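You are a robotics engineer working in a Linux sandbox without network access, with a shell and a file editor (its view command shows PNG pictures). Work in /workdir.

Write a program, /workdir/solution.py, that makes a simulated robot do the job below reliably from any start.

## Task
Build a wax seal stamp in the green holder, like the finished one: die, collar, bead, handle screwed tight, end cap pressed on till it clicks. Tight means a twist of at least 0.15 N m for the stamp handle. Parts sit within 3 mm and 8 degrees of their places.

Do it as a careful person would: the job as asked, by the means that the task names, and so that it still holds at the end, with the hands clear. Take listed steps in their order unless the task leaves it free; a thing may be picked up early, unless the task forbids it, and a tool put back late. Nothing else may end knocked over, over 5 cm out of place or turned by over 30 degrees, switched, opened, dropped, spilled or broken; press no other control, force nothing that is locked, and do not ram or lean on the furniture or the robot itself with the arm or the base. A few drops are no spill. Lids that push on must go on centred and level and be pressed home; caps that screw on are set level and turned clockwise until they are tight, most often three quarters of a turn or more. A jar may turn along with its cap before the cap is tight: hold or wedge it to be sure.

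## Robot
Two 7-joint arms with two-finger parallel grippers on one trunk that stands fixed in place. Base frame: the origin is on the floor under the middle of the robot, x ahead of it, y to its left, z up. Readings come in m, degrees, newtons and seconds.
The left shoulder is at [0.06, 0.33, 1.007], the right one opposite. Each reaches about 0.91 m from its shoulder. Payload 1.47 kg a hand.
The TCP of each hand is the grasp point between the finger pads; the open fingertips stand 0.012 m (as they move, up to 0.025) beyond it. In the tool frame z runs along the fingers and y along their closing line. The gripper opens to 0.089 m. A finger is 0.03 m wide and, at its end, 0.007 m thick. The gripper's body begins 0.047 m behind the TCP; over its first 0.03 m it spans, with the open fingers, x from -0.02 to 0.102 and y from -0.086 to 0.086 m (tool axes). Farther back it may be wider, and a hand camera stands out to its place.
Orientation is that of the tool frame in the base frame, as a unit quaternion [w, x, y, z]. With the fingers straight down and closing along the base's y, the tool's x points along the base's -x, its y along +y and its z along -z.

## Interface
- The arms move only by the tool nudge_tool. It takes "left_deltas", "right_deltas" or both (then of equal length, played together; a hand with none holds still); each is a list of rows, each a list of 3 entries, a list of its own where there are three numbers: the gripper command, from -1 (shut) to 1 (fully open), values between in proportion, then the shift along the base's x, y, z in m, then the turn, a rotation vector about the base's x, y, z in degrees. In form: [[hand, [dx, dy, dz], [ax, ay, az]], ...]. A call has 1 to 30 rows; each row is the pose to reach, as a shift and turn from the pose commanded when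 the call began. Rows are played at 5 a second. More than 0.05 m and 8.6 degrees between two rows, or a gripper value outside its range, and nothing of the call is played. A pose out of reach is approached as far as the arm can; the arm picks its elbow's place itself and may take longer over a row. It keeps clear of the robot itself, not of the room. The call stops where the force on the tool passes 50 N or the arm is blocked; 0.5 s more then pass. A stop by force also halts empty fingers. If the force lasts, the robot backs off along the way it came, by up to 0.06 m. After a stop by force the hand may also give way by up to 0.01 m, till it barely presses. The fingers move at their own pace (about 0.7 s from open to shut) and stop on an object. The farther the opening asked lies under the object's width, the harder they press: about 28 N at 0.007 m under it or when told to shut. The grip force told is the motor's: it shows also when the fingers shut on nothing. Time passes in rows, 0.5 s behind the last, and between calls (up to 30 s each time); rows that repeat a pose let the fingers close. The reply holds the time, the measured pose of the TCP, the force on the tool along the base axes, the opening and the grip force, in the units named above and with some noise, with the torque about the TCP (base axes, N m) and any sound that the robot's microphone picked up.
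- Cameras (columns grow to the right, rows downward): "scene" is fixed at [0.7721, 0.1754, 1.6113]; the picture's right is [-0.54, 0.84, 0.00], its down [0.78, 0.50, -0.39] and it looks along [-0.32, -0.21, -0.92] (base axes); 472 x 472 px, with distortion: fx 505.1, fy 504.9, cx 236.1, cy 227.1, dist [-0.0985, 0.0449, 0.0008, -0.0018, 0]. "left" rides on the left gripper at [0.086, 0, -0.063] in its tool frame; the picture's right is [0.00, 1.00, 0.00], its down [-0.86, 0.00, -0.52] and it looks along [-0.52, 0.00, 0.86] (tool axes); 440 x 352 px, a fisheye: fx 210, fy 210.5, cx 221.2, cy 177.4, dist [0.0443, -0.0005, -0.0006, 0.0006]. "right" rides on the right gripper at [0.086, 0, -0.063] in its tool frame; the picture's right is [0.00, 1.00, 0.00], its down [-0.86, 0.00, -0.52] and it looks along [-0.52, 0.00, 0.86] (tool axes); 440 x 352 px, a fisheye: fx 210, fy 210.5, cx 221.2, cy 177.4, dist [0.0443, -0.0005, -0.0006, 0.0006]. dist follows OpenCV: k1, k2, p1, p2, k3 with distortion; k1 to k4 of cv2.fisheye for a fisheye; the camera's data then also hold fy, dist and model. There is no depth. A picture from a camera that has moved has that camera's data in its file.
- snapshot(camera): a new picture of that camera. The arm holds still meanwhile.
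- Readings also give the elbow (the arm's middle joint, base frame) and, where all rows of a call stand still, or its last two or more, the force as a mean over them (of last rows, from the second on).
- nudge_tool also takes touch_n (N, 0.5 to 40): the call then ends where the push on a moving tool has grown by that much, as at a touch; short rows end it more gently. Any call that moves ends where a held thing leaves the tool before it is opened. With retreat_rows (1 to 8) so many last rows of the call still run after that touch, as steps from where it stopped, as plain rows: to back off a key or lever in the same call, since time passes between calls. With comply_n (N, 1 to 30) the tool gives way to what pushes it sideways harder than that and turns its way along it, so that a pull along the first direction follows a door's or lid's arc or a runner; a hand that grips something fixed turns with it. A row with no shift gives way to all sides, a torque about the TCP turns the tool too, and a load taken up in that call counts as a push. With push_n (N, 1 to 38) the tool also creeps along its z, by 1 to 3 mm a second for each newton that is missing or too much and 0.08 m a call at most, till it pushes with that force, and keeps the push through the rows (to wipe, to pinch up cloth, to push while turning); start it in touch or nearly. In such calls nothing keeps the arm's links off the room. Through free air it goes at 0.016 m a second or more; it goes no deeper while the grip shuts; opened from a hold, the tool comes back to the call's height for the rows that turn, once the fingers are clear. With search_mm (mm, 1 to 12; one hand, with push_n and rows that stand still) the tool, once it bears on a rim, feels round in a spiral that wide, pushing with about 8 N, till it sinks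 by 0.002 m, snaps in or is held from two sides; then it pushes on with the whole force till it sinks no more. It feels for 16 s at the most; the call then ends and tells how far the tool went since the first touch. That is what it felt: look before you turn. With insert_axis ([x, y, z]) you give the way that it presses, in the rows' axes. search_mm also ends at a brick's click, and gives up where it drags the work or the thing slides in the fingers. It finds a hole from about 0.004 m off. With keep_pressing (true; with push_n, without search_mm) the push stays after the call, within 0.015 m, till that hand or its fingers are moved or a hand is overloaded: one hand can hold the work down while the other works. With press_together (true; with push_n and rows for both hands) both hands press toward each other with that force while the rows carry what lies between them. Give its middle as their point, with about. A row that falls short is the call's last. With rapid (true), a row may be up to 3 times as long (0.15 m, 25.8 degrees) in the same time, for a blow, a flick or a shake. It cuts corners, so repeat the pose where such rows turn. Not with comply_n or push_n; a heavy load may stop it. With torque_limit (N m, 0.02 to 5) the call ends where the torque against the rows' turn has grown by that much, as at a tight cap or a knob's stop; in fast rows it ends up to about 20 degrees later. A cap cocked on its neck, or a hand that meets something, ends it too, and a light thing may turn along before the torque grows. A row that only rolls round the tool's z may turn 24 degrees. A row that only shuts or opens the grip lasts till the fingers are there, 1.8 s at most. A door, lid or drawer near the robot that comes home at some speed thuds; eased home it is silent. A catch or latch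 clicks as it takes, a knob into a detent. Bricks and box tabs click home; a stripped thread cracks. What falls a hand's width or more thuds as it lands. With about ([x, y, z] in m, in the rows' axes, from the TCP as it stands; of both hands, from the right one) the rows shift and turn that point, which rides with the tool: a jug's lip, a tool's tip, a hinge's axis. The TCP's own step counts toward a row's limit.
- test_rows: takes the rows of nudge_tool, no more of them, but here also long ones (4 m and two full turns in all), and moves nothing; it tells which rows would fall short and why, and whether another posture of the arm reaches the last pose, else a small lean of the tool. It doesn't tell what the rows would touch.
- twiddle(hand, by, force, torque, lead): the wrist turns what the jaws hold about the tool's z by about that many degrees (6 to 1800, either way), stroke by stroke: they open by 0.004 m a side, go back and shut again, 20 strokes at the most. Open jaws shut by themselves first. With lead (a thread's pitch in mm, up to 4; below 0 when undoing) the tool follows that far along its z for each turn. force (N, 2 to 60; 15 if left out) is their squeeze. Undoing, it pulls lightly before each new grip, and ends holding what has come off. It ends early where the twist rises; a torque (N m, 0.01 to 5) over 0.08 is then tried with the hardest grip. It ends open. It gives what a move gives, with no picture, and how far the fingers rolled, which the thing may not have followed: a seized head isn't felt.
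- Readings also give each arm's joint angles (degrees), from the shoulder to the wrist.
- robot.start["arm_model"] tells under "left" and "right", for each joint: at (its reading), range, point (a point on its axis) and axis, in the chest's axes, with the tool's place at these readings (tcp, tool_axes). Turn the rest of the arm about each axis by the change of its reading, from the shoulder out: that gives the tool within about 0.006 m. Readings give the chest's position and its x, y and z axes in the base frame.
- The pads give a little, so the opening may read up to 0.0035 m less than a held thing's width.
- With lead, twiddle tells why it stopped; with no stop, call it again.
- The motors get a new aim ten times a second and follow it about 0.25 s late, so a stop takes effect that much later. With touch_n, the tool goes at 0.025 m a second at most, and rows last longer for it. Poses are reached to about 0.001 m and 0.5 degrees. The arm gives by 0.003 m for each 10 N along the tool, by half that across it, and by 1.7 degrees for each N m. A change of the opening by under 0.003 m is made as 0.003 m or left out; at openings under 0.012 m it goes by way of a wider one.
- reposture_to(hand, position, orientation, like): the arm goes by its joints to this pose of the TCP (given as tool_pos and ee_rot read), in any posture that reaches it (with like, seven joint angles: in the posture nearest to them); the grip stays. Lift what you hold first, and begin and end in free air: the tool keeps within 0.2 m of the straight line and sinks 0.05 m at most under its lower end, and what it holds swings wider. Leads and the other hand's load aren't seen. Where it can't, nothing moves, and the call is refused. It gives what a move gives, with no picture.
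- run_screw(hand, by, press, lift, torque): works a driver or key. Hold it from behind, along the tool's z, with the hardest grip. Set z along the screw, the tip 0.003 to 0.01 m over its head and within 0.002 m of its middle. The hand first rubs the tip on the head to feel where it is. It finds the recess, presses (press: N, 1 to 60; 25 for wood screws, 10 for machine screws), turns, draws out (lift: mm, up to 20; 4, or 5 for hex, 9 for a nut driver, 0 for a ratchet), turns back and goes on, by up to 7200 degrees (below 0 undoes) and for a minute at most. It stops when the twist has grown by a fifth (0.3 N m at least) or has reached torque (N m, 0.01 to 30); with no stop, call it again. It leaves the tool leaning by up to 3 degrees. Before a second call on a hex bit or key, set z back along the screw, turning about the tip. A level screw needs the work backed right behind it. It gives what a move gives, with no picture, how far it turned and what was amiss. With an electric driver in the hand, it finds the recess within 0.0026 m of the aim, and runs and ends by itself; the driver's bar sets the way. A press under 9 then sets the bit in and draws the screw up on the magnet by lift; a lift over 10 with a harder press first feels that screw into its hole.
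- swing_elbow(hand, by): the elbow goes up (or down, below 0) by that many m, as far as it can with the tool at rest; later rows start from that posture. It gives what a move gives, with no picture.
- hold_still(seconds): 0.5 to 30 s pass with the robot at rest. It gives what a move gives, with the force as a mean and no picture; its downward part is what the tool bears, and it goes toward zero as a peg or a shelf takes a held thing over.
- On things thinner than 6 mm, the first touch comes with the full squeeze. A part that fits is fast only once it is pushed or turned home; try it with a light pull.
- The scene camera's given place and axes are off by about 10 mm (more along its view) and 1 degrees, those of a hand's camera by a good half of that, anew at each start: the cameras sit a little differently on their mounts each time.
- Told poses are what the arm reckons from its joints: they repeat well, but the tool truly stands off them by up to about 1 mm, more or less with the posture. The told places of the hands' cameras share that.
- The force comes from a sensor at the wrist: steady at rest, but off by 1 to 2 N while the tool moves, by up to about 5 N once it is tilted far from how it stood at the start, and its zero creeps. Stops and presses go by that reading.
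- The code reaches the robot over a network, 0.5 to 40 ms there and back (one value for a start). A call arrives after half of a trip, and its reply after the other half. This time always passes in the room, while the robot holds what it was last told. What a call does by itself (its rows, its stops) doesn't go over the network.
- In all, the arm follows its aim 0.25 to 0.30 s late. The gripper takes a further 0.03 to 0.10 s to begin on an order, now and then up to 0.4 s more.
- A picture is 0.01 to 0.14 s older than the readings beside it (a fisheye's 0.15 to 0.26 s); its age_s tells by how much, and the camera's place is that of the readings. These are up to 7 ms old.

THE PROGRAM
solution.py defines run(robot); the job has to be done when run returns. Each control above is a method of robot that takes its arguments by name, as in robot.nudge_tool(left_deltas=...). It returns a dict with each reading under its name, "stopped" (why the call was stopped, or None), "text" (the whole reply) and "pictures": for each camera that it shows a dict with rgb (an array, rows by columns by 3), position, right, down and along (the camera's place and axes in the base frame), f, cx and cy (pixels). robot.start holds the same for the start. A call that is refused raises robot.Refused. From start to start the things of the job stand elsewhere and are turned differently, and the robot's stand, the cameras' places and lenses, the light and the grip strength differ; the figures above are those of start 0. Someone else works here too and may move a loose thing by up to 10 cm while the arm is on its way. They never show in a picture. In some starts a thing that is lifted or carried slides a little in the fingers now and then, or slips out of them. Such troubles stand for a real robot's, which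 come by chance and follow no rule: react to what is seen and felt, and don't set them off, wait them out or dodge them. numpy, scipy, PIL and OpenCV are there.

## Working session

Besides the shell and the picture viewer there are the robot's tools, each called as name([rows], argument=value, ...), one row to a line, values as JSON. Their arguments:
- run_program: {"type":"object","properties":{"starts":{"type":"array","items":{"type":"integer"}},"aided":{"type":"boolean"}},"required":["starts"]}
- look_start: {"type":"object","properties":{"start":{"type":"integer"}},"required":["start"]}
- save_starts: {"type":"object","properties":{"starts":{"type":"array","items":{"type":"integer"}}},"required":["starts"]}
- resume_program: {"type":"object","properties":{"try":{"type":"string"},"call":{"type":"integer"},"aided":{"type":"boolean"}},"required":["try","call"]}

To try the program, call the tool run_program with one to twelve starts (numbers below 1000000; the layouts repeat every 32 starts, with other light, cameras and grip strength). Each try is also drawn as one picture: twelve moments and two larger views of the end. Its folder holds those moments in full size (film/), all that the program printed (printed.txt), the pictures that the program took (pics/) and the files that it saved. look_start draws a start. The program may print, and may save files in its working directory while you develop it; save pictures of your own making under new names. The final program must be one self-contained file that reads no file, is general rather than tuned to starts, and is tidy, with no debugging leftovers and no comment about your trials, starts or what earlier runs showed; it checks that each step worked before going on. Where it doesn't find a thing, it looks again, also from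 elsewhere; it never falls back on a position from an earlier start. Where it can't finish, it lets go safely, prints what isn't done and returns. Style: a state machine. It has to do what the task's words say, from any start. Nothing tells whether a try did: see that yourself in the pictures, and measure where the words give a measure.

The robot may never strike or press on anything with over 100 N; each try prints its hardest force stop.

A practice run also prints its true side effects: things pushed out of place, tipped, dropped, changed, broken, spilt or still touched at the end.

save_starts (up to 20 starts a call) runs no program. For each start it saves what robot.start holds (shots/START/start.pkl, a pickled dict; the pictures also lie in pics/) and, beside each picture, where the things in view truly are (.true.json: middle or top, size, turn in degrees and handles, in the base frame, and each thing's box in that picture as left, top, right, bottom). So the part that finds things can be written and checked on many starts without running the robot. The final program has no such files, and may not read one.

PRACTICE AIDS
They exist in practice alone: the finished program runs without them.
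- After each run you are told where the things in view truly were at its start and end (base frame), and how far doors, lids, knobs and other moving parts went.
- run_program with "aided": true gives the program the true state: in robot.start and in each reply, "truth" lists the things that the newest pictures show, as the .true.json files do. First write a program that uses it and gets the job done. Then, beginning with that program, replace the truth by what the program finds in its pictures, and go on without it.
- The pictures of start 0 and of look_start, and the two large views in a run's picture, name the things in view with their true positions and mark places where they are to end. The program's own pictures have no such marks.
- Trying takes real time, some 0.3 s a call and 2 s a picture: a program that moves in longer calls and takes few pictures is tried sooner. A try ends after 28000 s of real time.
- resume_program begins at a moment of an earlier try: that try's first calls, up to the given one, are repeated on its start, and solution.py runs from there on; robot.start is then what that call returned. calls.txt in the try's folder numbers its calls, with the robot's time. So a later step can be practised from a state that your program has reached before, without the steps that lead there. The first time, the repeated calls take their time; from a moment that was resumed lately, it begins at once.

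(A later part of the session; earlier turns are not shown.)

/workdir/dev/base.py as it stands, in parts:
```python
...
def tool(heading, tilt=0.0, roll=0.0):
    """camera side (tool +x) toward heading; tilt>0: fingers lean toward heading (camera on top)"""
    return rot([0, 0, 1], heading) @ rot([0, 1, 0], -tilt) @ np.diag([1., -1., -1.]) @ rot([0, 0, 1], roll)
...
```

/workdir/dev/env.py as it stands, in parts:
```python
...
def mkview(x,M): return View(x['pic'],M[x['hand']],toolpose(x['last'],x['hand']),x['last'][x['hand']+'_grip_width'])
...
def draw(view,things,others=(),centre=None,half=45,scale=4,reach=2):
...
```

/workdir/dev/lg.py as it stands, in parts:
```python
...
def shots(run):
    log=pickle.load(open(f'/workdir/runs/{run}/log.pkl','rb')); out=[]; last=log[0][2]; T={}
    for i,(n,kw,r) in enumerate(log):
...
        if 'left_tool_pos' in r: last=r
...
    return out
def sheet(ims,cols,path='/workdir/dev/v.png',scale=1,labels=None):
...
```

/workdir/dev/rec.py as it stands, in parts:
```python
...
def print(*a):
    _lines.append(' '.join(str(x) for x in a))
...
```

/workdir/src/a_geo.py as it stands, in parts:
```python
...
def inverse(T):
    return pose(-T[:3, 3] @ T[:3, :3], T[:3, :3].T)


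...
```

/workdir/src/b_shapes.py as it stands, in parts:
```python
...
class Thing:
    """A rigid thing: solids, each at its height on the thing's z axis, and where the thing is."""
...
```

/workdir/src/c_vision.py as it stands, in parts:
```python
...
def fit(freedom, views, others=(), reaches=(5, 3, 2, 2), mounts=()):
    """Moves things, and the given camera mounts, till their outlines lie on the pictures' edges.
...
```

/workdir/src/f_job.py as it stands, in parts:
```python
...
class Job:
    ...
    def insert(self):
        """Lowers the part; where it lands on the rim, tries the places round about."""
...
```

```bash
cd /workdir; cat src/f_job.py; cat dev/rec.py dev/build.sh dev/env.py dev/lg.py
```

```text
# ---------------------------------------------------------------- the job

TABLE = 0.76
# Survey views of the left arm, as the camera's place with heading and tilt; the right arm's are mirrored.
SURVEY = [(0.63, 0.20, 1.04, 0, 15), (0.66, 0.22, 1.03, 80, 15), (0.74, 0.12, 1.01, -10, 0),
          (0.63, 0.02, 1.04, -80, 15), (0.56, 0.08, 1.05, -20, 40)]
CAMERA = np.array([0.086, 0, -0.063])
PITCHES = {"holder": (0,), "sample": (0,), "bead": (0,), "handle": (82, 0), "cap": (0,), "die": (0, 90), "collar": (0,)}
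FOUND = 0.35


def freedom(shift, yaw=0.0, rise=0.0):
    return np.diag([shift, shift, rise, 0, 0, np.radians(yaw)])


class Job:
    """The state machine: each state is a method that does one step and returns the next state."""

    def __init__(self, robot):
        self.robot, self.table = robot, TABLE
        readings = dict(robot.start)
        self.arms = [Arm(robot, readings, "left", 1), Arm(robot, readings, "right", -1)]
        self.things, self.built, self.lost = {}, [], []
        self.plan = self.hold = self.bare = None
        self.visits = Counter()

    def run(self):
        state = self.survey
        while state:
            self.visits[state, len(self.built)] += 1
            if self.visits[state, len(self.built)] > 10:
                state = self.give_up
            try:
                state = state()
            except (Trouble, self.robot.Refused) as trouble:
                print("Trouble:", trouble)
                state = self.recover if state != self.give_up else None

    # ------------------------------------------------------------ helpers

    @property
    def part(self):
        return self.things[ORDER[len(self.built)]]

    @property
    def builder(self):
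        return min(self.arms, key=lambda arm: np.linalg.norm(arm.shoulder - self.things["holder"].middle))

    @property
    def cruise(self):
        return self.table + 0.175

    def others(self, name):
        return [t for t in self.things.values() if t.name != name and t.name not in self.lost]

    def use(self, arm):
        if arm is not self.arm:
            self.arm.go_home(self.cruise)
        self.arm = arm

    def view_from(self, place, heading, tilt):
        R = hand_rotation(heading, tilt)
        T = self.arm.within_reach(pose(place - R @ CAMERA, R), 0.01)
        self.arm.opening = self.arm.opening if self.hold is not None else FULL_OPENING
        self.arm.follow(self.arm.route(self.arm.pose, T, self.cruise))
        return self.arm.look()

    def sweep(self, shift=0.0):
        views = []
        for arm in sorted(self.arms, key=lambda arm: arm is not self.arm):
            self.use(arm)
            views += [self.view_from(np.array([x + shift, y * arm.side, z]), heading * arm.side, tilt)
                      for x, y, z, heading, tilt in SURVEY]
        return views

    def locate(self, name, views):
        score, thing = find(name, views, self.table, self.others(name), PITCHES[name])
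        print("find", name, round(score, 2))
        if score > FOUND:
            self.things[name] = thing
            self.lost = [n for n in self.lost if n != name]
        return score > FOUND

    def calibrate(self, views, arms, reaches):
        things = list(self.things.values())
        fit({t: ON_TABLE for t in things if t.name != "sample"}, views, things, reaches, [a.mount for a in arms])

    def carry_way(self, start, goal, hold):
        """The lowest way on which the hand and its part pass everything else."""
        obstacles = obstacle_points(self.others(self.part.name))
        hand = gripper_boxes(opening_for(self.part.name))
        load = self.part.points.min(0)[None], self.part.points.max(0)[None]
        for height in max(start[2, 3] + 0.015, goal[2, 3]) + np.arange(0, 0.16, 0.015):
            way = self.arm.route(start, goal, height)
            poses = [T for a, b in zip(way, way[1:-1]) for T in between(a, b, 0.01)] + way[:1]
            if all(min(box_distance(obstacles, T, *hand), box_distance(obstacles, T @ hold, *load),
                       lowest(T, *hand) - self.table, lowest(T @ hold, *load) - self.table) > 0.011 for T in poses):
                break
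        return way

    def above_place(self, plan):
        name = self.part.name
        return shifted(plan.place, UP * (ENTRY[name] + VIEW_GAP - REST[name] if plan.aim == "mount" else 0.012))

    def holding(self):
        return self.hold is not None and abs(self.arm.width - HOLDS[self.part.name][1] * MM) < 3.5 * MM

    def let_go(self):
        """Opens the fingers and draws them back along their own length, then up."""
        arm = self.arm
        self.hold = None
        arm.grip(max(arm.opening, arm.width + 0.014))
        back = shifted(arm.pose, -arm.pose[:3, 2] * 0.035 if abs(hand_angles(arm.pose)[1]) > 32 else UP * 0.02)
        arm.follow([back, arm.within_reach(shifted(back, UP * 0.025), 0.002)], step=0.01)

    def dropped(self):
        print("The", self.part.name, "left the fingers.")
        self.part.pose = shifted(self.part.pose, (self.arm.pose[:3, 3] - self.part.middle) * [1, 1, 0])
        self.lost.append(self.part.name)
        self.hold = None
        return self.search

    # ------------------------------------------------------------ states

    def survey(self):
        """Looks over the table with both hands, finds the things and corrects the cameras' mounts."""
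        for arm in self.arms:
            arm.reposture()
        views = self.sweep(-0.02 * (self.visits[self.survey, 0] - 1))
        if not self.locate("holder", views):
            self.arm.go_home(self.cruise)
            return self.survey
        self.calibrate(views, self.arms, (14, 10, 6, 4))
        for name in ("sample", "bead", "handle", "cap", "die", "collar"):
            if not self.locate(name, views):
                self.lost.append(name)
            if name == "handle":
                self.calibrate(views, self.arms, (5, 3, 2))
        for arm in sorted(self.arms, key=lambda arm: arm is self.builder):
            self.calibrate([v for v in views if v.mount is arm.mount], [arm], (4, 3, 2, 2))
        self.bare = bare_places(views, self.table)
        return self.search if self.lost else self.choose

    def search(self):
        """Looks for what is lost: from above where it was last, then over the whole table."""
        for name in list(self.lost):
            if name in self.things:
                place = self.things[name].middle * [1, 1, 0] + UP * (self.table + 0.25)
                outward = self.arm.outward(place)
                self.locate(name, [self.view_from(place + aside * euler(outward)[:, 1], outward + turned, 20)
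                                   for aside, turned in ((-0.05, -30), (0.05, 30))])
        if self.lost and self.hold is None:
            views = self.sweep(0.025 * (self.visits[self.search, len(self.built)] % 3 - 1))
            for name in list(self.lost):
                self.locate(name, views)
        if self.lost:
            return self.search
        return self.choose

    def choose(self):
        """Picks the best plan for the next part that the arm can really carry out."""
        for plan in Planner(self, self.part).plans():
            self.use(plan.arm)
            T = grasp_pose(self.part, *plan.angles)
            way = plan.arm.route(plan.arm.pose, shifted(T, UP * HOVER), self.cruise) + [T]
            way += self.carry_way(T, self.above_place(plan), inverse(T) @ self.part.pose) + [plan.place]
            if plan.arm.can_follow(way):
                self.plan = plan
                print(self.part.name, plan.arm.name, plan.aim, np.round(plan.angles), hand_angles(plan.place).round())
                return self.approach
        raise Trouble("no way to take the " + self.part.name)

    def approach(self):
        """Hovers over the part and looks whether it is still there."""
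        arm, part = self.arm, self.part
        arm.opening = opening_for(part.name)
        arm.go(arm.route(arm.pose, shifted(grasp_pose(part, *self.plan.angles), UP * HOVER), self.cruise))
        view, before = arm.look(), part.pose
        fit({part: freedom(0.01, 20)}, [view], self.others(part.name), (7, 5, 3, 2, 2))
        score = likeness(part, [view], self.others(part.name))[0]
        print("near", round(score, 2), np.round((part.pose - before)[:3, 3] / MM, 1))
        if not score > FOUND:
            part.pose = before
            self.lost.append(part.name)
            return self.search
        distance, angle = gap(part.pose, before)
        if distance > 5 * MM or (angle > 6 and (part.square or not part.upright)):
            return self.choose
        if not part.upright:
            turned = wrap(bearing(part.pose[:3, 2]) - bearing(before[:3, 2]))
            self.plan = self.plan._replace(angles=np.add(self.plan.angles, [turned, 0, 0]))
        return self.grasp

    def grasp(self):
        arm, part = self.arm, self.part
        T = grasp_pose(part, *self.plan.angles)
        arm.settle(shifted(T, UP * HOVER))
        for force in (4, 6):
            arm.feel(T, force, step=4 * MM)
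            if gap(arm.pose, T)[0] < 1.5 * MM:
                arm.grip(HOLDS[part.name][1] * MM - 0.009)
                hold = inverse(arm.pose) @ part.pose
                self.hold = shifted(hold, -apply(hold, UP * HOLDS[part.name][0] * MM) * [0, 1, 0])
                break
        if not self.holding():
            self.let_go()
            self.lost.append(part.name)
            return self.search
        if part.upright:
            self.see_hold(arm.look())
        return self.carry

    def see_hold(self, view):
        part = self.part
        part.pose = before = self.arm.pose @ self.hold
        fit({part: freedom(3 * MM, 4)}, [view], (), (4, 3, 2, 2))
        print("hold", np.round((part.pose - before)[:3, 3] @ self.arm.pose[:3, :3] / MM, 2), np.round(gap(part.pose, before)[1], 1),
              np.round(likeness(part, [view]), 2))
        self.hold = inverse(self.arm.pose) @ part.pose

    def carry(self):
        reply = self.arm.follow(self.carry_way(self.arm.pose, self.above_place(self.plan), self.hold), step=0.02)
        if not self.holding():
            return self.dropped()
        if reply["stopped"]:
            raise Trouble(reply["stopped"])
        return self.align if self.plan.aim == "mount" else self.set_down

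    def set_down(self):
        """Puts the part on the table, where the next grasp can take it."""
        arm, part = self.arm, self.part
        arm.look()
        arm.feel(shifted(self.plan.place, -UP * 0.006), 2)
        part.pose = arm.pose @ self.hold
        part.pose = resting(part, apply(part.pose, UP * TELLTALE[part.name][1] * MM) * [1, 1, 0] + UP * self.table,
                            bearing(part.pose[:3, 0 if self.plan.aim == "stand" else 2]),
                            0 if self.plan.aim == "stand" else np.degrees(np.arccos(part.pose[2, 2])))
        self.let_go()
        return self.choose

    def base(self):
        """The thing that takes the next part."""
        return self.things[{"die": "holder", "cap": "handle"}.get(self.part.name, "die")]

    def align(self):
        """Sees the held part and the work in one picture and brings them into line."""
        arm, part, base = self.arm, self.part, self.base()
        view = arm.look()
        self.see_hold(view)
        before = base.pose
        fit({base: freedom(5 * MM, 5)}, [view], list(self.things.values()), (6, 4, 3, 2, 2))
        for thing in [self.things[n] for n in self.built] + [self.things["holder"]]:
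            if thing is not base:
                thing.pose = shifted(thing.pose, (base.pose - before)[:3, 3])
        print("base", np.round((base.pose - before)[:3, 3] / MM, 2), np.round(likeness(base, [view], list(self.things.values())), 2))
        here, self.plan = arm.pose, self.plan._replace(place=self.seat_pose(REST[part.name]))
        distance, angle = gap(here, self.above_place(self.plan))
        if distance > 3 * MM or angle > 3:
            arm.go([self.above_place(self.plan)])
            return self.align
        return self.insert

    def seat_pose(self, height):
        """The tool pose that holds the part in line with the work, its foot at `height` above the table."""
        heading = hand_angles(self.arm.pose)[0]
        if self.part.name == "die":
            heading = square_heading(self.hold, self.things["holder"], heading)
        return placing_pose(self.hold, self.base().pose[:3, 3] * [1, 1, 0] + UP * (self.table + height), heading)

    def foot(self):
        return (self.arm.pose @ self.hold)[2, 3] - self.table

    def insert(self):
        """Lowers the part; where it lands on the rim, tries the places round about."""
        arm, name = self.arm, self.part.name
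        entry, rest = self.seat_pose(ENTRY[name]), self.seat_pose(REST[name])
        aside = euler(hand_angles(entry)[0])
        for x, y in PECKS:
            shift = aside @ [x, y, 0]
            arm.settle(shifted(entry, shift + UP * 2 * MM))
            arm.feel(shifted(entry, shift - UP * 3.5 * MM), 3)
            print("peck", np.round([x / MM, y / MM], 1), np.round(((arm.pose - entry)[:3, 3] - shift) @ aside / MM, 2), round((self.foot() - ENTRY[name]) / MM, 1),
                  self.arm.readings[arm.name + "_force"])
            if not self.holding():
                return self.dropped()
            if self.foot() < ENTRY[name] - 2.2 * MM:
                arm.feel(shifted(rest, shift - UP * 2 * MM), 4, step=1.5 * MM)
                print("rest", round((self.foot() - REST[name]) / MM, 1), self.arm.readings[arm.name + "_force"])
                return {"handle": self.screw, "cap": self.press}.get(name, self.release)
            arm.follow([shifted(arm.pose, UP * 2 * MM)], rest=0)
        arm.go([self.above_place(self.plan)])
        return self.align

    def release(self):
        part = self.part
        part.pose = self.arm.pose @ self.hold
        part.pose = pose(part.pose[:3, 3] * [1, 1, 0] + UP * (self.table + SEAT[part.name]), euler(bearing(part.pose[:3, 0])))
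        self.let_go()
        self.arm.look()
        self.built.append(part.name)
        return self.finish if self.built == ORDER else self.choose

    def screw(self):
        arm = self.arm
        for _ in range(5):
            reply = arm.call("twiddle", hand=arm.name, by=540, force=15, torque=0.07, lead=1.25)
            print("twiddle", reply["fingers rolled"], reply["stopped"], round(self.foot() / MM, 1))
            if reply["stopped"]:
                break
        reply = arm.call("twiddle", hand=arm.name, by=40, force=15, torque=0.25, lead=1.25)
        print("tighten", reply["fingers rolled"], reply["stopped"], round(self.foot() / MM, 1))
        arm.opening = arm.width
        arm.look()
        return self.release

    def press(self):
        arm = self.arm
        for force in (12, 20, 28):
            reply = arm.feel(shifted(arm.pose, -UP * (force * 0.35 + 3) * MM), force)
            print("press", reply.get("heard"), reply["stopped"], round(self.foot() / MM, 1), reply[arm.name + "_force"])
            if reply.get("heard"):
                break
        arm.follow([self.seat_pose(SEAT["cap"])], step=MM)
        return self.release

    def recover(self):
        self.let_go()
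        self.arm.go_home(self.cruise)
        self.lost.append(self.part.name)
        return self.search

    def finish(self):
        self.arm.go_home(self.cruise)
        print("The stamp is built.")

    def give_up(self):
        self.let_go()
        self.arm.go_home(self.cruise)
        print("Not done:", ", ".join(ORDER[len(self.built):]))


PECKS = sorted((((i + j % 2 / 2) * 0.8 * MM, j * 0.7 * MM) for i in range(-4, 5) for j in range(-2, 3)),
               key=lambda p: np.hypot(p[0], 1.6 * p[1]))[:17]


def run(robot):
    Job(robot).run()

import pickle, traceback, copy, builtins, time as _time
NAMES={'die holder':'holder','square bee die':'die','stamp collar':'collar','porcelain bead':'bead','stamp handle':'handle','brass end cap':'cap','finished seal stamp':'sample'}
_lines = []
def print(*a):
    _lines.append(' '.join(str(x) for x in a))
class Recorder:
    def __init__(s, robot):
        s._r = robot; s.start = robot.start; s.Refused = robot.Refused
        s.log = [('start', {}, robot.start)]; s.truth = {}; s.clock = 0; s.job = None
        s.note(robot.start)
    def note(s, r):
        s.clock = r.get('clock', s.clock)
        for t in r.get('truth', []) or []:
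            if t['name'] in NAMES: s.truth[NAMES[t['name']]] = t
    def __getattr__(s, name):
        f = getattr(s._r, name)
        def call(**kw):
            r = f(**kw); j = s.job
            r2 = dict(r)
            if name != 'snapshot': r2.pop('pictures', None)
            else: r2['job'] = dict(things={n: t.pose.copy() for n, t in j.things.items()}, hold=None if j.hold is None else j.hold.copy(), built=list(j.built), mounts={a.name: a.mount.copy() for a in j.arms}, state=j.state_name)
            s.log.append((name, kw, r2)); s.note(r)
            if name == 'test_rows' and 'short' in r['text']: print('   test:', r['text'][:170])
            if r.get('heard'): print('   heard', r['heard'])
            if r.get('stopped') and 'as much as was asked' not in r['stopped']: print('   stopped:', r['stopped'][:150])
            if name == 'snapshot' and j.state_name not in ('survey', 'search') and len(j.built) < 5:
                n = ORDER[len(j.built)]
                for t in r.get('truth', []) or []:
                    if NAMES.get(t['name']) == n:
                        T = j.arm.pose @ j.hold if j.hold is not None else j.things[n].pose
                        c = apply(T, UP * {'die': .0245, 'collar': .006, 'bead': .0065, 'handle': .029, 'cap': .006}[n])
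                        print('   pic', len(s.log) - 1, 'true-believed', np.round((np.array(t['centre']) - c) * 1e3, 1), 'tilt', t['tilt'], 'yaw', t['yaw'])
            return r
        return call
def _traced(name, f):
    def state(self):
        self.state_name = name
        print('[%d %.0fs] %s' % (len(self.robot.log) - 1, self.robot.clock, name))
        return f(self)
    state.__name__ = name
    return state
for _n in STATES: setattr(Job, _n, _traced(_n, getattr(Job, _n)))
def run(robot0):
    robot = Recorder(robot0); job = robot.job = Job(robot); job.state_name = ''
    try: job.run()
    except Exception: print(traceback.format_exc())
    finally:
        pickle.dump(robot.log, open('log.pkl', 'wb')); open('trace.txt', 'w').write('\n'.join(_lines) + '\n')
        builtins.print(_lines[-1][-300:])
#!/bin/bash
cd /workdir
if [ "$1" = final ]; then cat src/[a-f]_*.py > solution.py; else
(cat src/[a-f]_*.py; python3 - <<'P'
import re
s=open('/workdir/src/f_job.py').read()
print('STATES =',re.findall(r'def (\w+)\(self\):',s[s.index('---- states'):]) and [n for n in re.findall(r'def (\w+)\(self\):',s[s.index('---- states'):]) if n not in ('base','foot')])
P
cat dev/rec.py) > solution.py; fi
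python3 -c "import ast;ast.parse(open('/workdir/solution.py').read())"
import sys,glob,time,warnings; sys.path.insert(0,'/workdir/dev')
for f in sorted(glob.glob('/workdir/src/[a-e]_*.py')): exec(compile(open(f).read(),f,'exec'))
from lg import *
np.set_printoptions(precision=2,suppress=True,linewidth=200)
def toolpose(last,h):
    q=last[h+'_ee_rot']; return pose(last[h+'_tool_pos'],Rotation.from_quat(q[1:]+q[:1]).as_matrix())
def mkview(x,M): return View(x['pic'],M[x['hand']],toolpose(x['last'],x['hand']),x['last'][x['hand']+'_grip_width'])
def from_truth(n,t,flip=False):
    th=Thing(n); c=np.array(t['centre'])
    if n=='handle' and t['tilt']>45:
        R=euler(t['yaw']+180*flip,82); th.pose=pose(c-R@UP*0.029,R)
    else: th.pose=pose([c[0],c[1],t['foot_top_z'][0]],euler(t['yaw']))
    return th
def draw(view,things,others=(),centre=None,half=45,scale=4,reach=2):
    uv0=view.project(things[0].middle if centre is None else centre); u,v=np.clip(uv0,0,[439,351]).astype(int)
    im=cv2.copyMakeBorder(view.rgb.astype(np.uint8),half,half,half,half,0)[v:v+2*half,u:u+2*half]
    im=cv2.resize(im,None,fx=scale,fy=scale,interpolation=cv2.INTER_CUBIC)
    for t in things:
        L=Outline(t,view,others)
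        for p,o in zip(L.uv,L.outer):
            q=(p-[u-half,v-half]+0.5)*scale-0.5
            cv2.circle(im,(int(q[0]*16),int(q[1]*16)),16,(255,0,255) if o else (0,255,0),-1,cv2.LINE_AA,4)
    return im
import pickle,numpy as np,cv2,sys
NAMES={'die holder':'holder','square bee die':'die','stamp collar':'collar','porcelain bead':'bead','stamp handle':'handle','brass end cap':'cap','finished seal stamp':'sample'}
def shots(run):
    log=pickle.load(open(f'/workdir/runs/{run}/log.pkl','rb')); out=[]; last=log[0][2]; T={}
    for i,(n,kw,r) in enumerate(log):
        for t in r.get('truth',[]) or []: T[NAMES.get(t['name'],t['name'])]=t
        if 'left_tool_pos' in r: last=r
        if n=='snapshot': out.append(dict(i=i,hand=kw['camera'],pic=r['pictures'][kw['camera']],last=last,truth=dict(T),seen={NAMES.get(t['name']) for t in r.get('truth',[]) or []}))
    return out
def sheet(ims,cols,path='/workdir/dev/v.png',scale=1,labels=None):
    o=[]
    for i,im in enumerate(ims):
        im=np.ascontiguousarray(np.clip(im,0,255).astype(np.uint8)[...,::-1]) if im.ndim==3 else cv2.cvtColor(np.clip(im,0,255).astype(np.uint8),cv2.COLOR_GRAY2BGR)
        if scale!=1: im=cv2.resize(im,None,fx=scale,fy=scale,interpolation=cv2.INTER_AREA if scale<1 else cv2.INTER_CUBIC)
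        cv2.putText(im,str(labels[i] if labels else i),(3,14),0,0.5,(0,0,255),1); o.append(im)
    H=max(i.shape[0] for i in o);W=max(i.shape[1] for i in o)
    o=[cv2.copyMakeBorder(i,0,H-i.shape[0],0,W-i.shape[1],0) for i in o]
    while len(o)%cols: o.append(o[0]*0)
    cv2.imwrite(path,np.vstack([np.hstack(o[i:i+cols]) for i in range(0,len(o),cols)]))
if __name__=='__main__':
    S=shots(sys.argv[1]); idx=eval(sys.argv[2]) if len(sys.argv)>2 else range(len(S))
    sheet([S[i]['pic']['rgb'] for i in idx],int(sys.argv[3]) if len(sys.argv)>3 else 4,scale=float(sys.argv[4]) if len(sys.argv)>4 else 1,labels=['%d:%d'%(i,S[i]['i']) for i in idx])
```

```bash
cd /workdir; ls runs; ls runs/013_start0; cat runs/013_start0/trace.txt | head -90; python3 -c "
import sys; sys.path.insert(0,'dev')
from lg import *
for k,s in enumerate(shots('013_start0')): print(k,s['i'],s['hand'],end='; ')"
```

```text
003_start0
004_start0
005_start0
006_start0
007_start0
008_start0
009_start0
010_start0
011_start0
012_start1
012_start10
012_start13
012_start2
012_start22
012_start3
012_start4
012_start7
013_start0
calls.txt
film
film.png
log.pkl
pics
printed.txt
solution.py
trace.txt
[0 0s] survey
find holder 0.82
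find sample 0.52
find bead 0.86
find handle 0.75
find cap 0.93
find die 0.79
find collar 0.98
[23 55s] choose
die left mount [2. 0. 0.] [-53.  -0.   0.]
[25 70s] approach
   pic 27 true-believed [ 1.1 -0.8 -0.5] tilt 0 yaw 67.0
near 0.96 [-0.5 -0.1  0. ]
[27 76s] grasp
   pic 32 true-believed [ 1.6 -0.   0.5] tilt 0 yaw 67.0
hold [-0.13  0.06  0.  ] 0.3 [0.88]
[32 82s] carry
[33 86s] align
   pic 34 true-believed [ 0.7 -0.6  0.1] tilt 0 yaw 12.0
hold [-0.82  0.78  0.  ] 0.1 [0.73]
base [-0.36  0.11  0.  ] [1.]
[34 86s] insert
peck [0. 0.] [-0.    0.03 -1.3 ] -1.3 [-0.7, -0.2, -0.4]
peck [-0.8  0. ] [ 0.24 -0.43 -2.  ] -2.0 [-0.2, -0.3, 0.0]
peck [0.8 0. ] [ 0.33 -0.25 -0.5 ] -0.5 [-0.3, 0.1, 0.0]
peck [-0.4 -0.7] [ 0.34  0.29 -3.3 ] -3.3 [0.0, 0.2, -0.6]
rest 0.0 [0.0, 0.1, 0.3]
[53 110s] release
   pic 56 true-believed [ 1.9 -0.3 -0.5] tilt 0 yaw 12.0
[56 113s] choose
collar left mount [-16.   0.   0.] [-25.  -0.   0.]
[57 113s] approach
   pic 59 true-believed [ 0.5 -0.3  0. ] tilt 0 yaw 174.0
near 1.0 [-0.1 -0.2  0. ]
[59 118s] grasp
   pic 63 true-believed [ 0.6 -0.1  0. ] tilt 0 yaw 174.0
hold [-0.3  -0.27 -0.  ] 0.0 [1.]
[63 123s] carry
   stopped: stopped in row 5 (left hand): the held thing left the tool; the commanded pose is now the measured one
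The collar left the fingers.
[64 125s] search
find collar 0.67
[68 132s] choose
collar left mount [-20.  30.   0.] [-25.  30.   0.]
[69 132s] approach
   pic 71 true-believed [-187.3  127.6    4. ] tilt 90 yaw -142.0
near 0.01 [ 4.  -0.8  0. ]
[71 137s] search
find collar 0.66
[75 145s] choose
Trouble: no way to take the collar
[75 145s] recover
[78 154s] search
find collar 0.63
[82 164s] choose
collar right mount [15. 25.  0.] [39. 25.  0.]
[84 171s] approach
   pic 86 true-believed [  3.  350.3   4. ] tilt 90 yaw -142.0
near nan [-0.9 -0.7  0. ]
[86 176s] search
find collar 0.72
[90 184s] choose
collar right mount [ 3. 20.  0.] [39. 20.  0.]
[91 184s] approach
   pic 93 true-believed [-182.3  469.9    4. ] tilt 90 yaw -142.0
near 0.24 [ 4.4 -2.4  0. ]
[93 189s] search
find collar 0.67
[97 197s] choose
Trouble: no way to take the collar
[97 197s] recover
[100 205s] search
find collar 0.65
[104 214s] choose
Trouble: no way to take the collar
[104 214s] recover
[107 224s] search
find collar 0.61
[111 233s] choose
Trouble: no way to take the collar
[111 233s] recover
[115 244s] search
find collar 0.59
[119 254s] choose
Trouble: no way to take the collar
[119 254s] recover
[122 263s] search
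find collar 0.6
[126 272s] choose
Trouble: no way to take the collar
0 4 left; 1 6 left; 2 8 left; 3 10 left; 4 12 left; 5 15 right; 6 17 right; 7 19 right; 8 21 right; 9 23 right; 10 27 left; 11 32 left; 12 34 left; 13 56 left; 14 59 left; 15 63 left; 16 66 left; 17 68 left; 18 71 left; 19 73 left; 20 75 left; 21 80 left; 22 82 left; 23 86 right; 24 88 right; 25 90 right; 26 93 right; 27 95 right; 28 97 right; 29 102 right; 30 104 right; 31 109 right; 32 111 right; 33 117 right; 34 119 right; 35 124 right; 36 126 right; 37 131 right; 38 133 right; 
```

```bash
cd /workdir; python3 dev/lg.py 013_start0 "[10,11,12,13,14,15,16,17]" 4 1
```

```text
(no output)
```

View /workdir/dev/v.png

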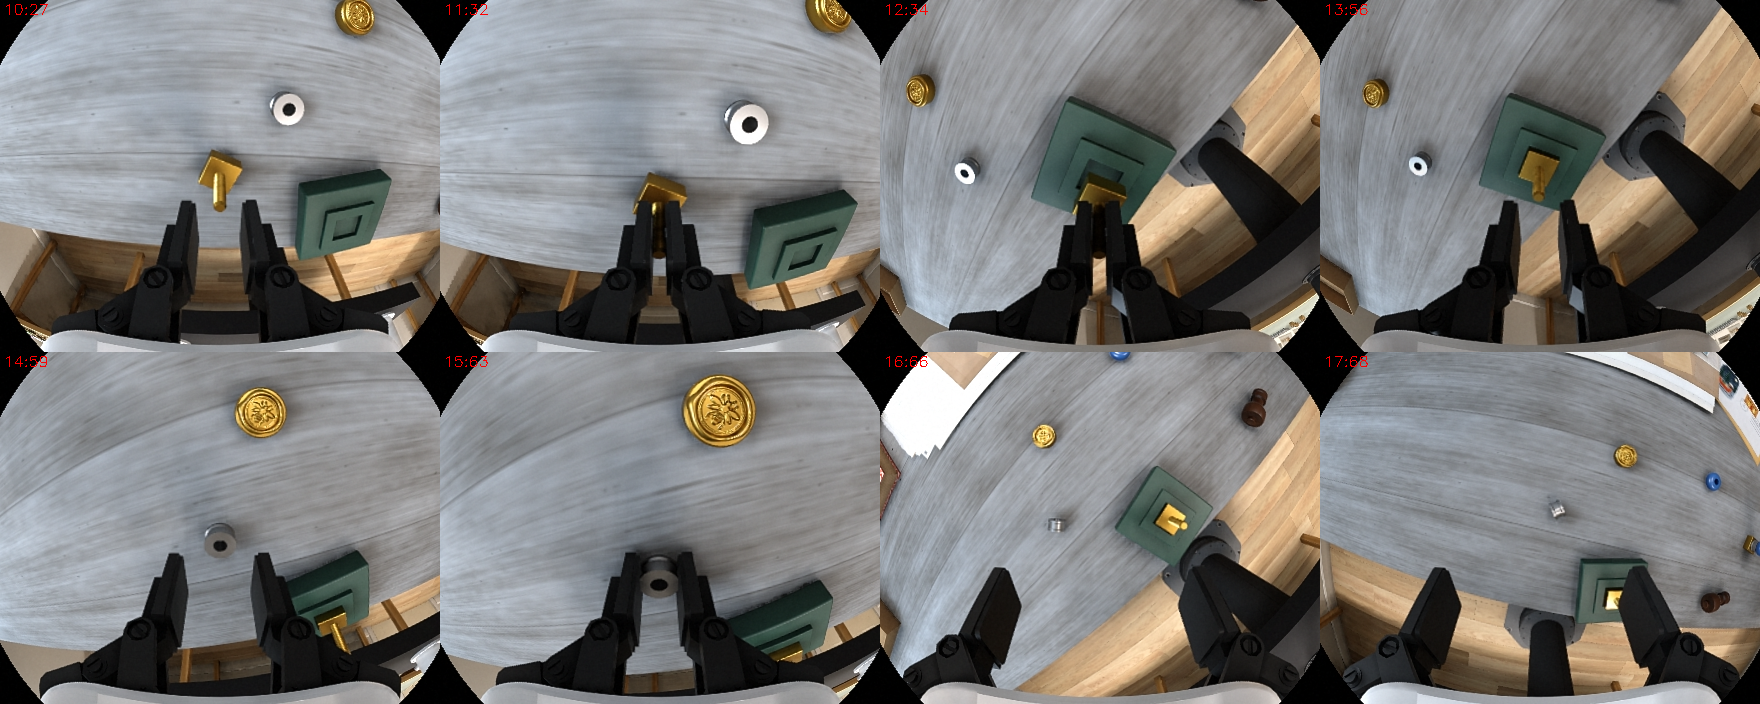

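```bash
cd /workdir/dev; cat > t9.py <<'E'
from env import *
log=pickle.load(open('/workdir/runs/013_start0/log.pkl','rb'))
S=shots('013_start0'); ims=[]
for k in (11,12):
    x=S[k]; J=log[x['i']][2]['job']; v=mkview(x,J['mounts'])
    d=Thing('die',v.tool@J['hold'])
    ims.append(draw(v,[d],half=40,scale=6))
    fit({d:np.diag([.003,.003,0,0,0,.07])},[v],(),(4,3,2,2))
    ims.append(draw(v,[d],half=40,scale=6))
    ims.append(draw(v,[],centre=d.middle,half=40,scale=6))
for k in (15,16,17):
    x=S[k]; J=log[x['i']][2]['job']; v=mkview(x,J['mounts'])
    ims.append(draw(v,[],centre=np.array(x['truth']['collar']['centre']),half=20,scale=12))
sheet(ims,3)
E
python3 t9.py
```

```text
(no output)
```

View /workdir/dev/v.png

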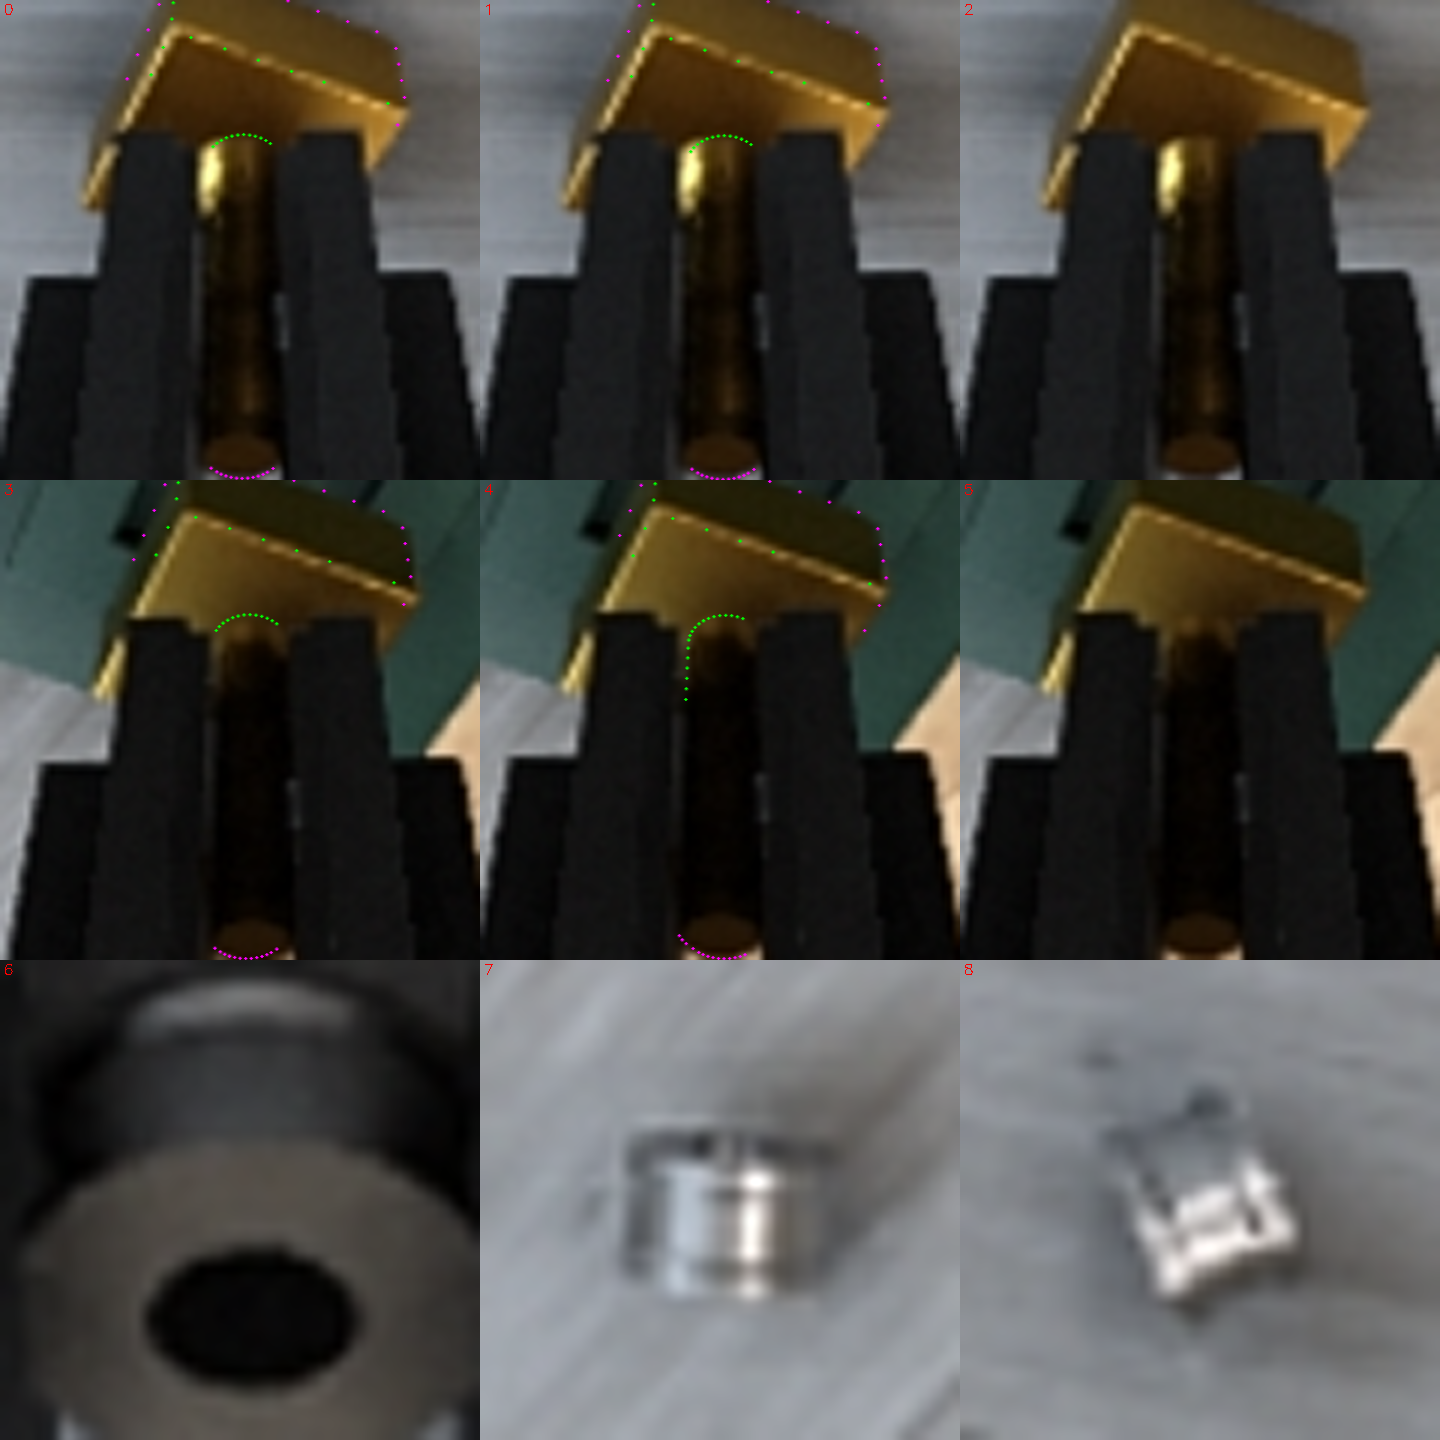

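```bash
cd /workdir/dev; cat > t9.py <<'E'
from env import *
log=pickle.load(open('/workdir/runs/013_start0/log.pkl','rb'))
S=shots('013_start0'); ims=[]
for k in range(0,20):
    x=S[k]; J=log[x['i']][2]['job']; v=mkview(x,J['mounts'])
    T=inverse(v.tool)@v.told
    print(k,x['hand'],T[:3,3]*1e3,Rotation.from_matrix(T[:3,:3]).as_euler('xyz',degrees=True),x['pic'].get('age_s'))
print({k:v for k,v in S[12]['pic'].items() if k!='rgb'})
print(log[34][2].keys()); print(log[34][2]['text'])
for i in range(33,54): 
    n,kw,r=log[i]
    if 'left_tool_pos' in r: print(i,n,len(kw['left_deltas']),np.array(kw['left_deltas'][-1][1])*1e3,np.array(r['left_tool_pos'])*1e3,r['left_force'],r['clock'],(r['stopped'] or '')[:40])
E
python3 t9.py
```

```text
0 left [ 85.66  -1.1  -63.24] [-31.14   0.05  90.09] 0.171
1 left [ 87.32  -0.27 -63.27] [-31.2    0.07  90.17] 0.186
2 left [ 85.81  -1.03 -63.08] [-31.17   0.05  90.07] 0.188
3 left [ 85.32   0.14 -63.37] [-31.11   0.11  90.11] 0.193
4 left [ 86.03  -1.01 -63.57] [-31.12   0.2   90.08] 0.199
5 right [ 87.13   0.2  -62.99] [-31.18   0.08  90.04] 0.227
6 right [ 86.83  -0.8  -63.19] [-31.13  -0.03  90.04] 0.232
7 right [ 86.97   0.66 -63.4 ] [-31.1    0.01  90.11] 0.244
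8 right [ 85.88   0.71 -63.32] [-31.22   0.04  90.1 ] 0.225
9 right [ 86.69   0.64 -63.  ] [-31.21   0.07  90.09] 0.24
10 left [ 85.74  -1.24 -63.74] [-31.1    0.08  90.09] 0.17
11 left [ 85.93  -0.93 -63.34] [-31.08   0.09  90.08] 0.176
12 left [ 85.25  -0.06 -63.35] [-31.14   0.01  90.14] 0.179
13 left [ 85.46  -0.4  -63.35] [-31.13   0.1   90.19] 0.197
14 left [ 85.81  -0.69 -63.03] [-31.2   -0.02  90.1 ] 0.188
15 left [ 85.77  -0.82 -63.2 ] [-31.12  -0.03  90.07] 0.171
16 left [ 85.38  -0.46 -63.38] [-31.19   0.14  90.09] 0.189
17 left [ 86.1   -1.16 -63.36] [-31.19   0.16  90.02] 0.195
18 left [ 85.9   -0.56 -63.33] [-31.14   0.11  90.1 ] 0.181
19 left [ 85.36  -0.5  -63.54] [-31.16  -0.    90.04] 0.174
{'position': array([0.63, 0.02, 0.92]), 'right': array([-0.8, -0.6,  0. ]), 'down': array([-0.51,  0.69,  0.52]), 'along': array([-0.31,  0.41, -0.86]), 'f': 210.0, 'cx': 221.2, 'cy': 177.4, 'fy': 210.5, 'dist': array([ 0.04, -0.  , -0.  ,  0.  ]), 'model': 'fisheye', 'age_s': 0.179}
dict_keys(['stopped', 'text', 'taken', 'truth', 'pictures', 'job'])
taken
33 nudge_tool 17 [ -42.21 -116.29   44.1 ] [574.3  85.9 851.9] [-0.3, 0.2, -0.8] 86.2 
35 nudge_tool 5 [  0.37  -0.12 -14.6 ] [574.4  85.5 837.4] [-0.2, -0.1, -0.4] 87.8 
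36 nudge_tool 2 [ 0.27  0.28 -0.1 ] [574.7  85.8 837.3] [0.1, -0.2, -0.7] 88.8 
37 nudge_tool 7 [-0.03 -0.02 -5.5 ] [574.7  85.8 834. ] [-0.7, -0.2, -0.4] 90.6 stopped in row 6 (left hand): the force 
38 nudge_tool 1 [0. 0. 2.] [574.4  86.4 836. ] [0.2, -0.1, -0.5] 91.3 
39 nudge_tool 4 [-0.18  0.04  1.3 ] [574.4  86.1 838. ] [-0.1, -0.2, -0.9] 92.7 
40 nudge_tool 2 [-0.18  0.34 -0.7 ] [574.7  86.7 837. ] [0.1, 0.0, -0.8] 93.7 
41 nudge_tool 2 [-0.48 -0.26  0.3 ] [574.   85.8 837.8] [0.0, -0.2, -1.0] 94.6 
42 nudge_tool 8 [ 0.22  0.64 -6.  ] [574.   86.  833.3] [-0.2, -0.3, 0.0] 96.6 stopped in row 7 (left hand): the force 
43 nudge_tool 1 [0. 0. 2.] [574.5  86.6 835.9] [0.0, 0.1, -0.7] 97.4 
44 nudge_tool 4 [ 0.62 -1.48  1.4 ] [575.   85.5 836.8] [0.0, -0.3, -0.9] 98.7 
45 nudge_tool 2 [ 0.12 -0.38  0.5 ] [574.6  84.  837.7] [0.0, 0.1, -0.8] 99.7 
46 nudge_tool 2 [ 0.52  1.12 -0.4 ] [574.8  85.7 837.3] [-0.2, 0.0, -0.8] 100.7 
47 nudge_tool 7 [ 0.32 -0.58 -5.5 ] [575.1  84.7 834.8] [-0.3, 0.1, 0.0] 102.2 stopped in row 5 (left hand): the force 
48 nudge_tool 1 [0. 0. 2.] [575.1  84.7 836.5] [0.1, 0.1, -0.6] 103.0 
49 nudge_tool 4 [-1.23  1.02  0.8 ] [574.3  86.4 837.2] [-0.1, 0.1, -1.0] 104.3 
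50 nudge_tool 2 [-0.43 -0.68  0.1 ] [573.9  85.2 838.1] [0.0, -0.2, -0.7] 105.3 
51 nudge_tool 2 [-0.03  0.52 -0.8 ] [573.5  86.2 836.8] [0.1, 0.1, -0.9] 106.2 
52 nudge_tool 7 [ 0.37 -0.48 -5.  ] [574.3  85.6 832. ] [0.0, 0.2, -0.6] 108.2 
53 nudge_tool 4 [-0.43  0.12 -3.5 ] [574.2  85.4 830.5] [0.0, 0.1, 0.3] 109.6 stopped in row 4 (left hand): the force 
```

```bash
cd /workdir; cat > dev/e10.py <<'E'
import numpy as np
def run(robot):
    out=[]
    def p(tag,r): out.append('%s %s clock %.2f'%(tag,np.round(np.array(r['left_tool_pos'])*1e3,2),r['clock'])+' '+str(r['left_ee_rot']))
    def snap():
        c=robot.snapshot(camera='left')['pictures']['left']
        out.append('  cam %s %s'%(np.round(np.array(c['position'])*1e3,2),np.round(c['along'],5)))
    def mv(d,n=1,rest=0,**k):
        rows=[[0.0,(np.array(d)*1e-3*min(1,(i+1)/n)).tolist(),[0,0,0]] for i in range(n+rest)]
        r=robot.nudge_tool(left_deltas=rows,**k); p('mv %s n%d r%d'%(d,n,rest),r)
    mv([150,-50,-150],10,3)
    snap();snap();snap()
    for i in range(4): p('hold',robot.hold_still(seconds=0.5))
    snap()
    for i in range(3): mv([0,0,0])
    for d in ([.5,0,0],[.5,0,0],[-.5,0,0],[-.5,0,0],[0,.5,0],[0,.5,0],[0,-.5,0],[0,-.5,0],[0,0,-5],[0,0,5]):
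        mv(d,1,1); p('   hold',robot.hold_still(seconds=0.5)); snap()
    mv([0,100,0],5,3); snap(); p('   hold',robot.hold_still(seconds=0.5)); snap()
    mv([0,-100,0],5,3); snap(); p('   hold',robot.hold_still(seconds=0.5)); snap()
    open('trace.txt','w').write('\n'.join(out)+'\n')
E
cp dev/e10.py solution.py
```

```text
(no output)
```

run_program(starts=[0], aided=true)

```text
start 0: the program ran to its end; ended at 36 s after 50 calls; force stops 0; side effects: none; picture: runs/014_start0/film.png
truly, at the start (base frame, m): die holder middle [0.574, 0.085, 0.773], turned 12.0 degrees; square bee die middle [0.618, 0.201, 0.784], turned 67.0 degrees; stamp collar middle [0.669, 0.158, 0.766], turned 174.0 degrees; porcelain bead middle [0.755, -0.029, 0.766], turned 69.0 degrees; stamp handle middle [0.584, -0.114, 0.775], turned -77.0 degrees; brass end cap middle [0.74, 0.114, 0.766], turned -140.0 degrees; finished seal stamp middle [0.69, -0.165, 0.811], turned -100.0 degrees
truly, at the end (base frame, m): die holder middle [0.574, 0.085, 0.773], turned 12.0 degrees; square bee die middle [0.618, 0.201, 0.784], turned 67.0 degrees; stamp collar middle [0.669, 0.158, 0.766], turned 174.0 degrees; porcelain bead middle [0.755, -0.029, 0.766], turned 69.0 degrees; stamp handle middle [0.584, -0.114, 0.775], turned -77.0 degrees; brass end cap middle [0.74, 0.114, 0.766], turned -140.0 degrees; finished seal stamp middle [0.69, -0.165, 0.811], turned -100.0 degrees; manila tag card middle [0.924, 0.066, 0.768], turned -80.0 degrees; grey receipt card middle [0.924, 0.013, 0.769], turned -92.0 degrees; sleigh envelope middle [0.904, -0.074, 0.766], turned -113.0 degrees; postage stamp middle [0.956, 0.041, 0.771], turned -125.0 degrees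; postage stamp middle [0.971, 0.05, 0.771], turned -63.0 degrees; vellum stamp envelope middle [0.973, 0.035, 0.772], turned -97.0 degrees; kraft paper bag middle [0.992, 0.061, 0.769], turned -90.0 degrees; postage stamp middle [0.99, 0.057, 0.771], turned -61.0 degrees; drawing paper middle [0.996, 0.106, 0.765], turned -91.0 degrees
```

```bash
cd /workdir; cat runs/014_start0/trace.txt
```

```text
mv [150, -50, -150] n10 r3 [573.1 137.8 915.2] clock 3.20 [0.0, 0.0, 1.0, 0.0]
  cam [486.6 139.  978.4] [ 0.5178 -0.002  -0.8555]
  cam [486.6 139.  978.4] [ 0.5178 -0.002  -0.8555]
  cam [486.6 139.  978.4] [ 0.5178 -0.002  -0.8555]
hold [573.1 137.9 915.2] clock 4.20 [0.0, 0.0, 1.0, 0.0]
hold [573.1 137.9 915.2] clock 5.20 [0.0, 0.0, 1.0, 0.0]
hold [573.1 137.9 915.2] clock 6.20 [0.0, 0.0, 1.0, 0.0]
hold [573.1 137.9 915.2] clock 7.20 [0.0, 0.0, 1.0, 0.0]
  cam [486.6 139.  978.5] [ 0.5178 -0.002  -0.8555]
mv [0, 0, 0] n1 r0 [573.1 137.9 915.2] clock 8.00 [0.0, 0.0, 1.0, 0.0]
mv [0, 0, 0] n1 r0 [573.1 137.9 915.2] clock 8.70 [0.0, 0.0, 1.0, 0.0]
mv [0, 0, 0] n1 r0 [573.1 137.9 915.2] clock 9.50 [0.0, 0.0, 1.0, 0.0]
mv [0.5, 0, 0] n1 r1 [573.1 137.9 915.2] clock 10.50 [0.0, 0.0, 1.0, 0.0]
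   hold [573.1 137.9 915.2] clock 11.50 [0.0, 0.0, 1.0, 0.0]
  cam [486.6 139.  978.5] [ 0.5178 -0.002  -0.8555]
mv [0.5, 0, 0] n1 r1 [574.5 137.6 915.2] clock 12.40 [0.0, 0.0, 1.0, 0.0]
   hold [574.4 137.6 915.2] clock 13.40 [0.0, 0.0, 1.0, 0.0]
  cam [487.7 138.5 978.6] [ 0.5176 -0.0018 -0.8556]
mv [-0.5, 0, 0] n1 r1 [573.5 137.  915. ] clock 14.40 [0.0, 0.0, 1.0, 0.0]
   hold [573.6 137.  915. ] clock 15.40 [0.0, 0.0, 1.0, 0.0]
  cam [487.  138.1 978.3] [ 0.5179 -0.0018 -0.8554]
mv [-0.5, 0, 0] n1 r1 [572.9 137.9 915.2] clock 16.40 [0.0, 0.0, 1.0, 0.0]
   hold [572.9 137.9 915.2] clock 17.40 [0.0, 0.0, 1.0, 0.0]
  cam [486.4 138.9 978.5] [ 0.5174 -0.0019 -0.8557]
mv [0, 0.5, 0] n1 r1 [572.9 137.9 915.2] clock 18.40 [0.0, 0.0, 1.0, 0.0]
   hold [572.9 137.9 915.2] clock 19.40 [0.0, 0.0, 1.0, 0.0]
  cam [486.4 138.9 978.6] [ 0.5174 -0.0019 -0.8557]
mv [0, 0.5, 0] n1 r1 [572.9 137.9 915.2] clock 20.40 [0.0, 0.0, 1.0, 0.0]
   hold [572.9 137.9 915.2] clock 21.40 [0.0, 0.0, 1.0, 0.0]
  cam [486.4 138.9 978.6] [ 0.5174 -0.0019 -0.8557]
mv [0, -0.5, 0] n1 r1 [572.9 137.9 915.2] clock 22.40 [0.0, 0.0, 1.0, 0.0]
   hold [572.9 137.9 915.2] clock 23.40 [0.0, 0.0, 1.0, 0.0]
  cam [486.4 138.9 978.6] [ 0.5174 -0.0019 -0.8557]
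mv [0, -0.5, 0] n1 r1 [572.9 137.9 915.2] clock 24.30 [0.0, 0.0, 1.0, 0.0]
   hold [572.9 137.9 915.2] clock 25.30 [0.0, 0.0, 1.0, 0.0]
  cam [486.4 138.9 978.6] [ 0.5174 -0.0019 -0.8557]
mv [0, 0, -5] n1 r1 [573.2 137.6 910.1] clock 26.30 [0.0, 0.0, 1.0, 0.0]
   hold [573.1 137.6 910.3] clock 27.30 [0.0, 0.0, 1.0, 0.0]
  cam [486.5 138.7 973.3] [ 0.5178 -0.0019 -0.8556]
mv [0, 0, 5] n1 r1 [572.8 137.9 915.6] clock 28.30 [0.001, 0.0, 1.0, 0.0]
   hold [572.8 137.9 915.3] clock 29.30 [0.0, 0.0, 1.0, 0.0]
  cam [486.1 138.7 978.5] [ 0.5175 -0.0017 -0.8557]
mv [0, 100, 0] n5 r3 [573.3 237.5 915. ] clock 31.50 [0.0, 0.0, 1.0, 0.0]
  cam [486.6 238.5 978.4] [ 0.5176 -0.0018 -0.8556]
   hold [573.3 237.5 915. ] clock 32.50 [0.0, 0.0, 1.0, 0.0]
  cam [486.5 238.5 978.3] [ 0.5175 -0.0018 -0.8557]
mv [0, -100, 0] n5 r3 [572.9 137.7 915. ] clock 34.60 [0.0, 0.0, 1.0, 0.0]
  cam [486.4 138.7 978.3] [ 0.5178 -0.0022 -0.8555]
   hold [572.9 137.7 915. ] clock 35.70 [0.0, 0.0, 1.0, 0.0]
  cam [486.4 138.7 978.3] [ 0.5178 -0.0022 -0.8555]
```

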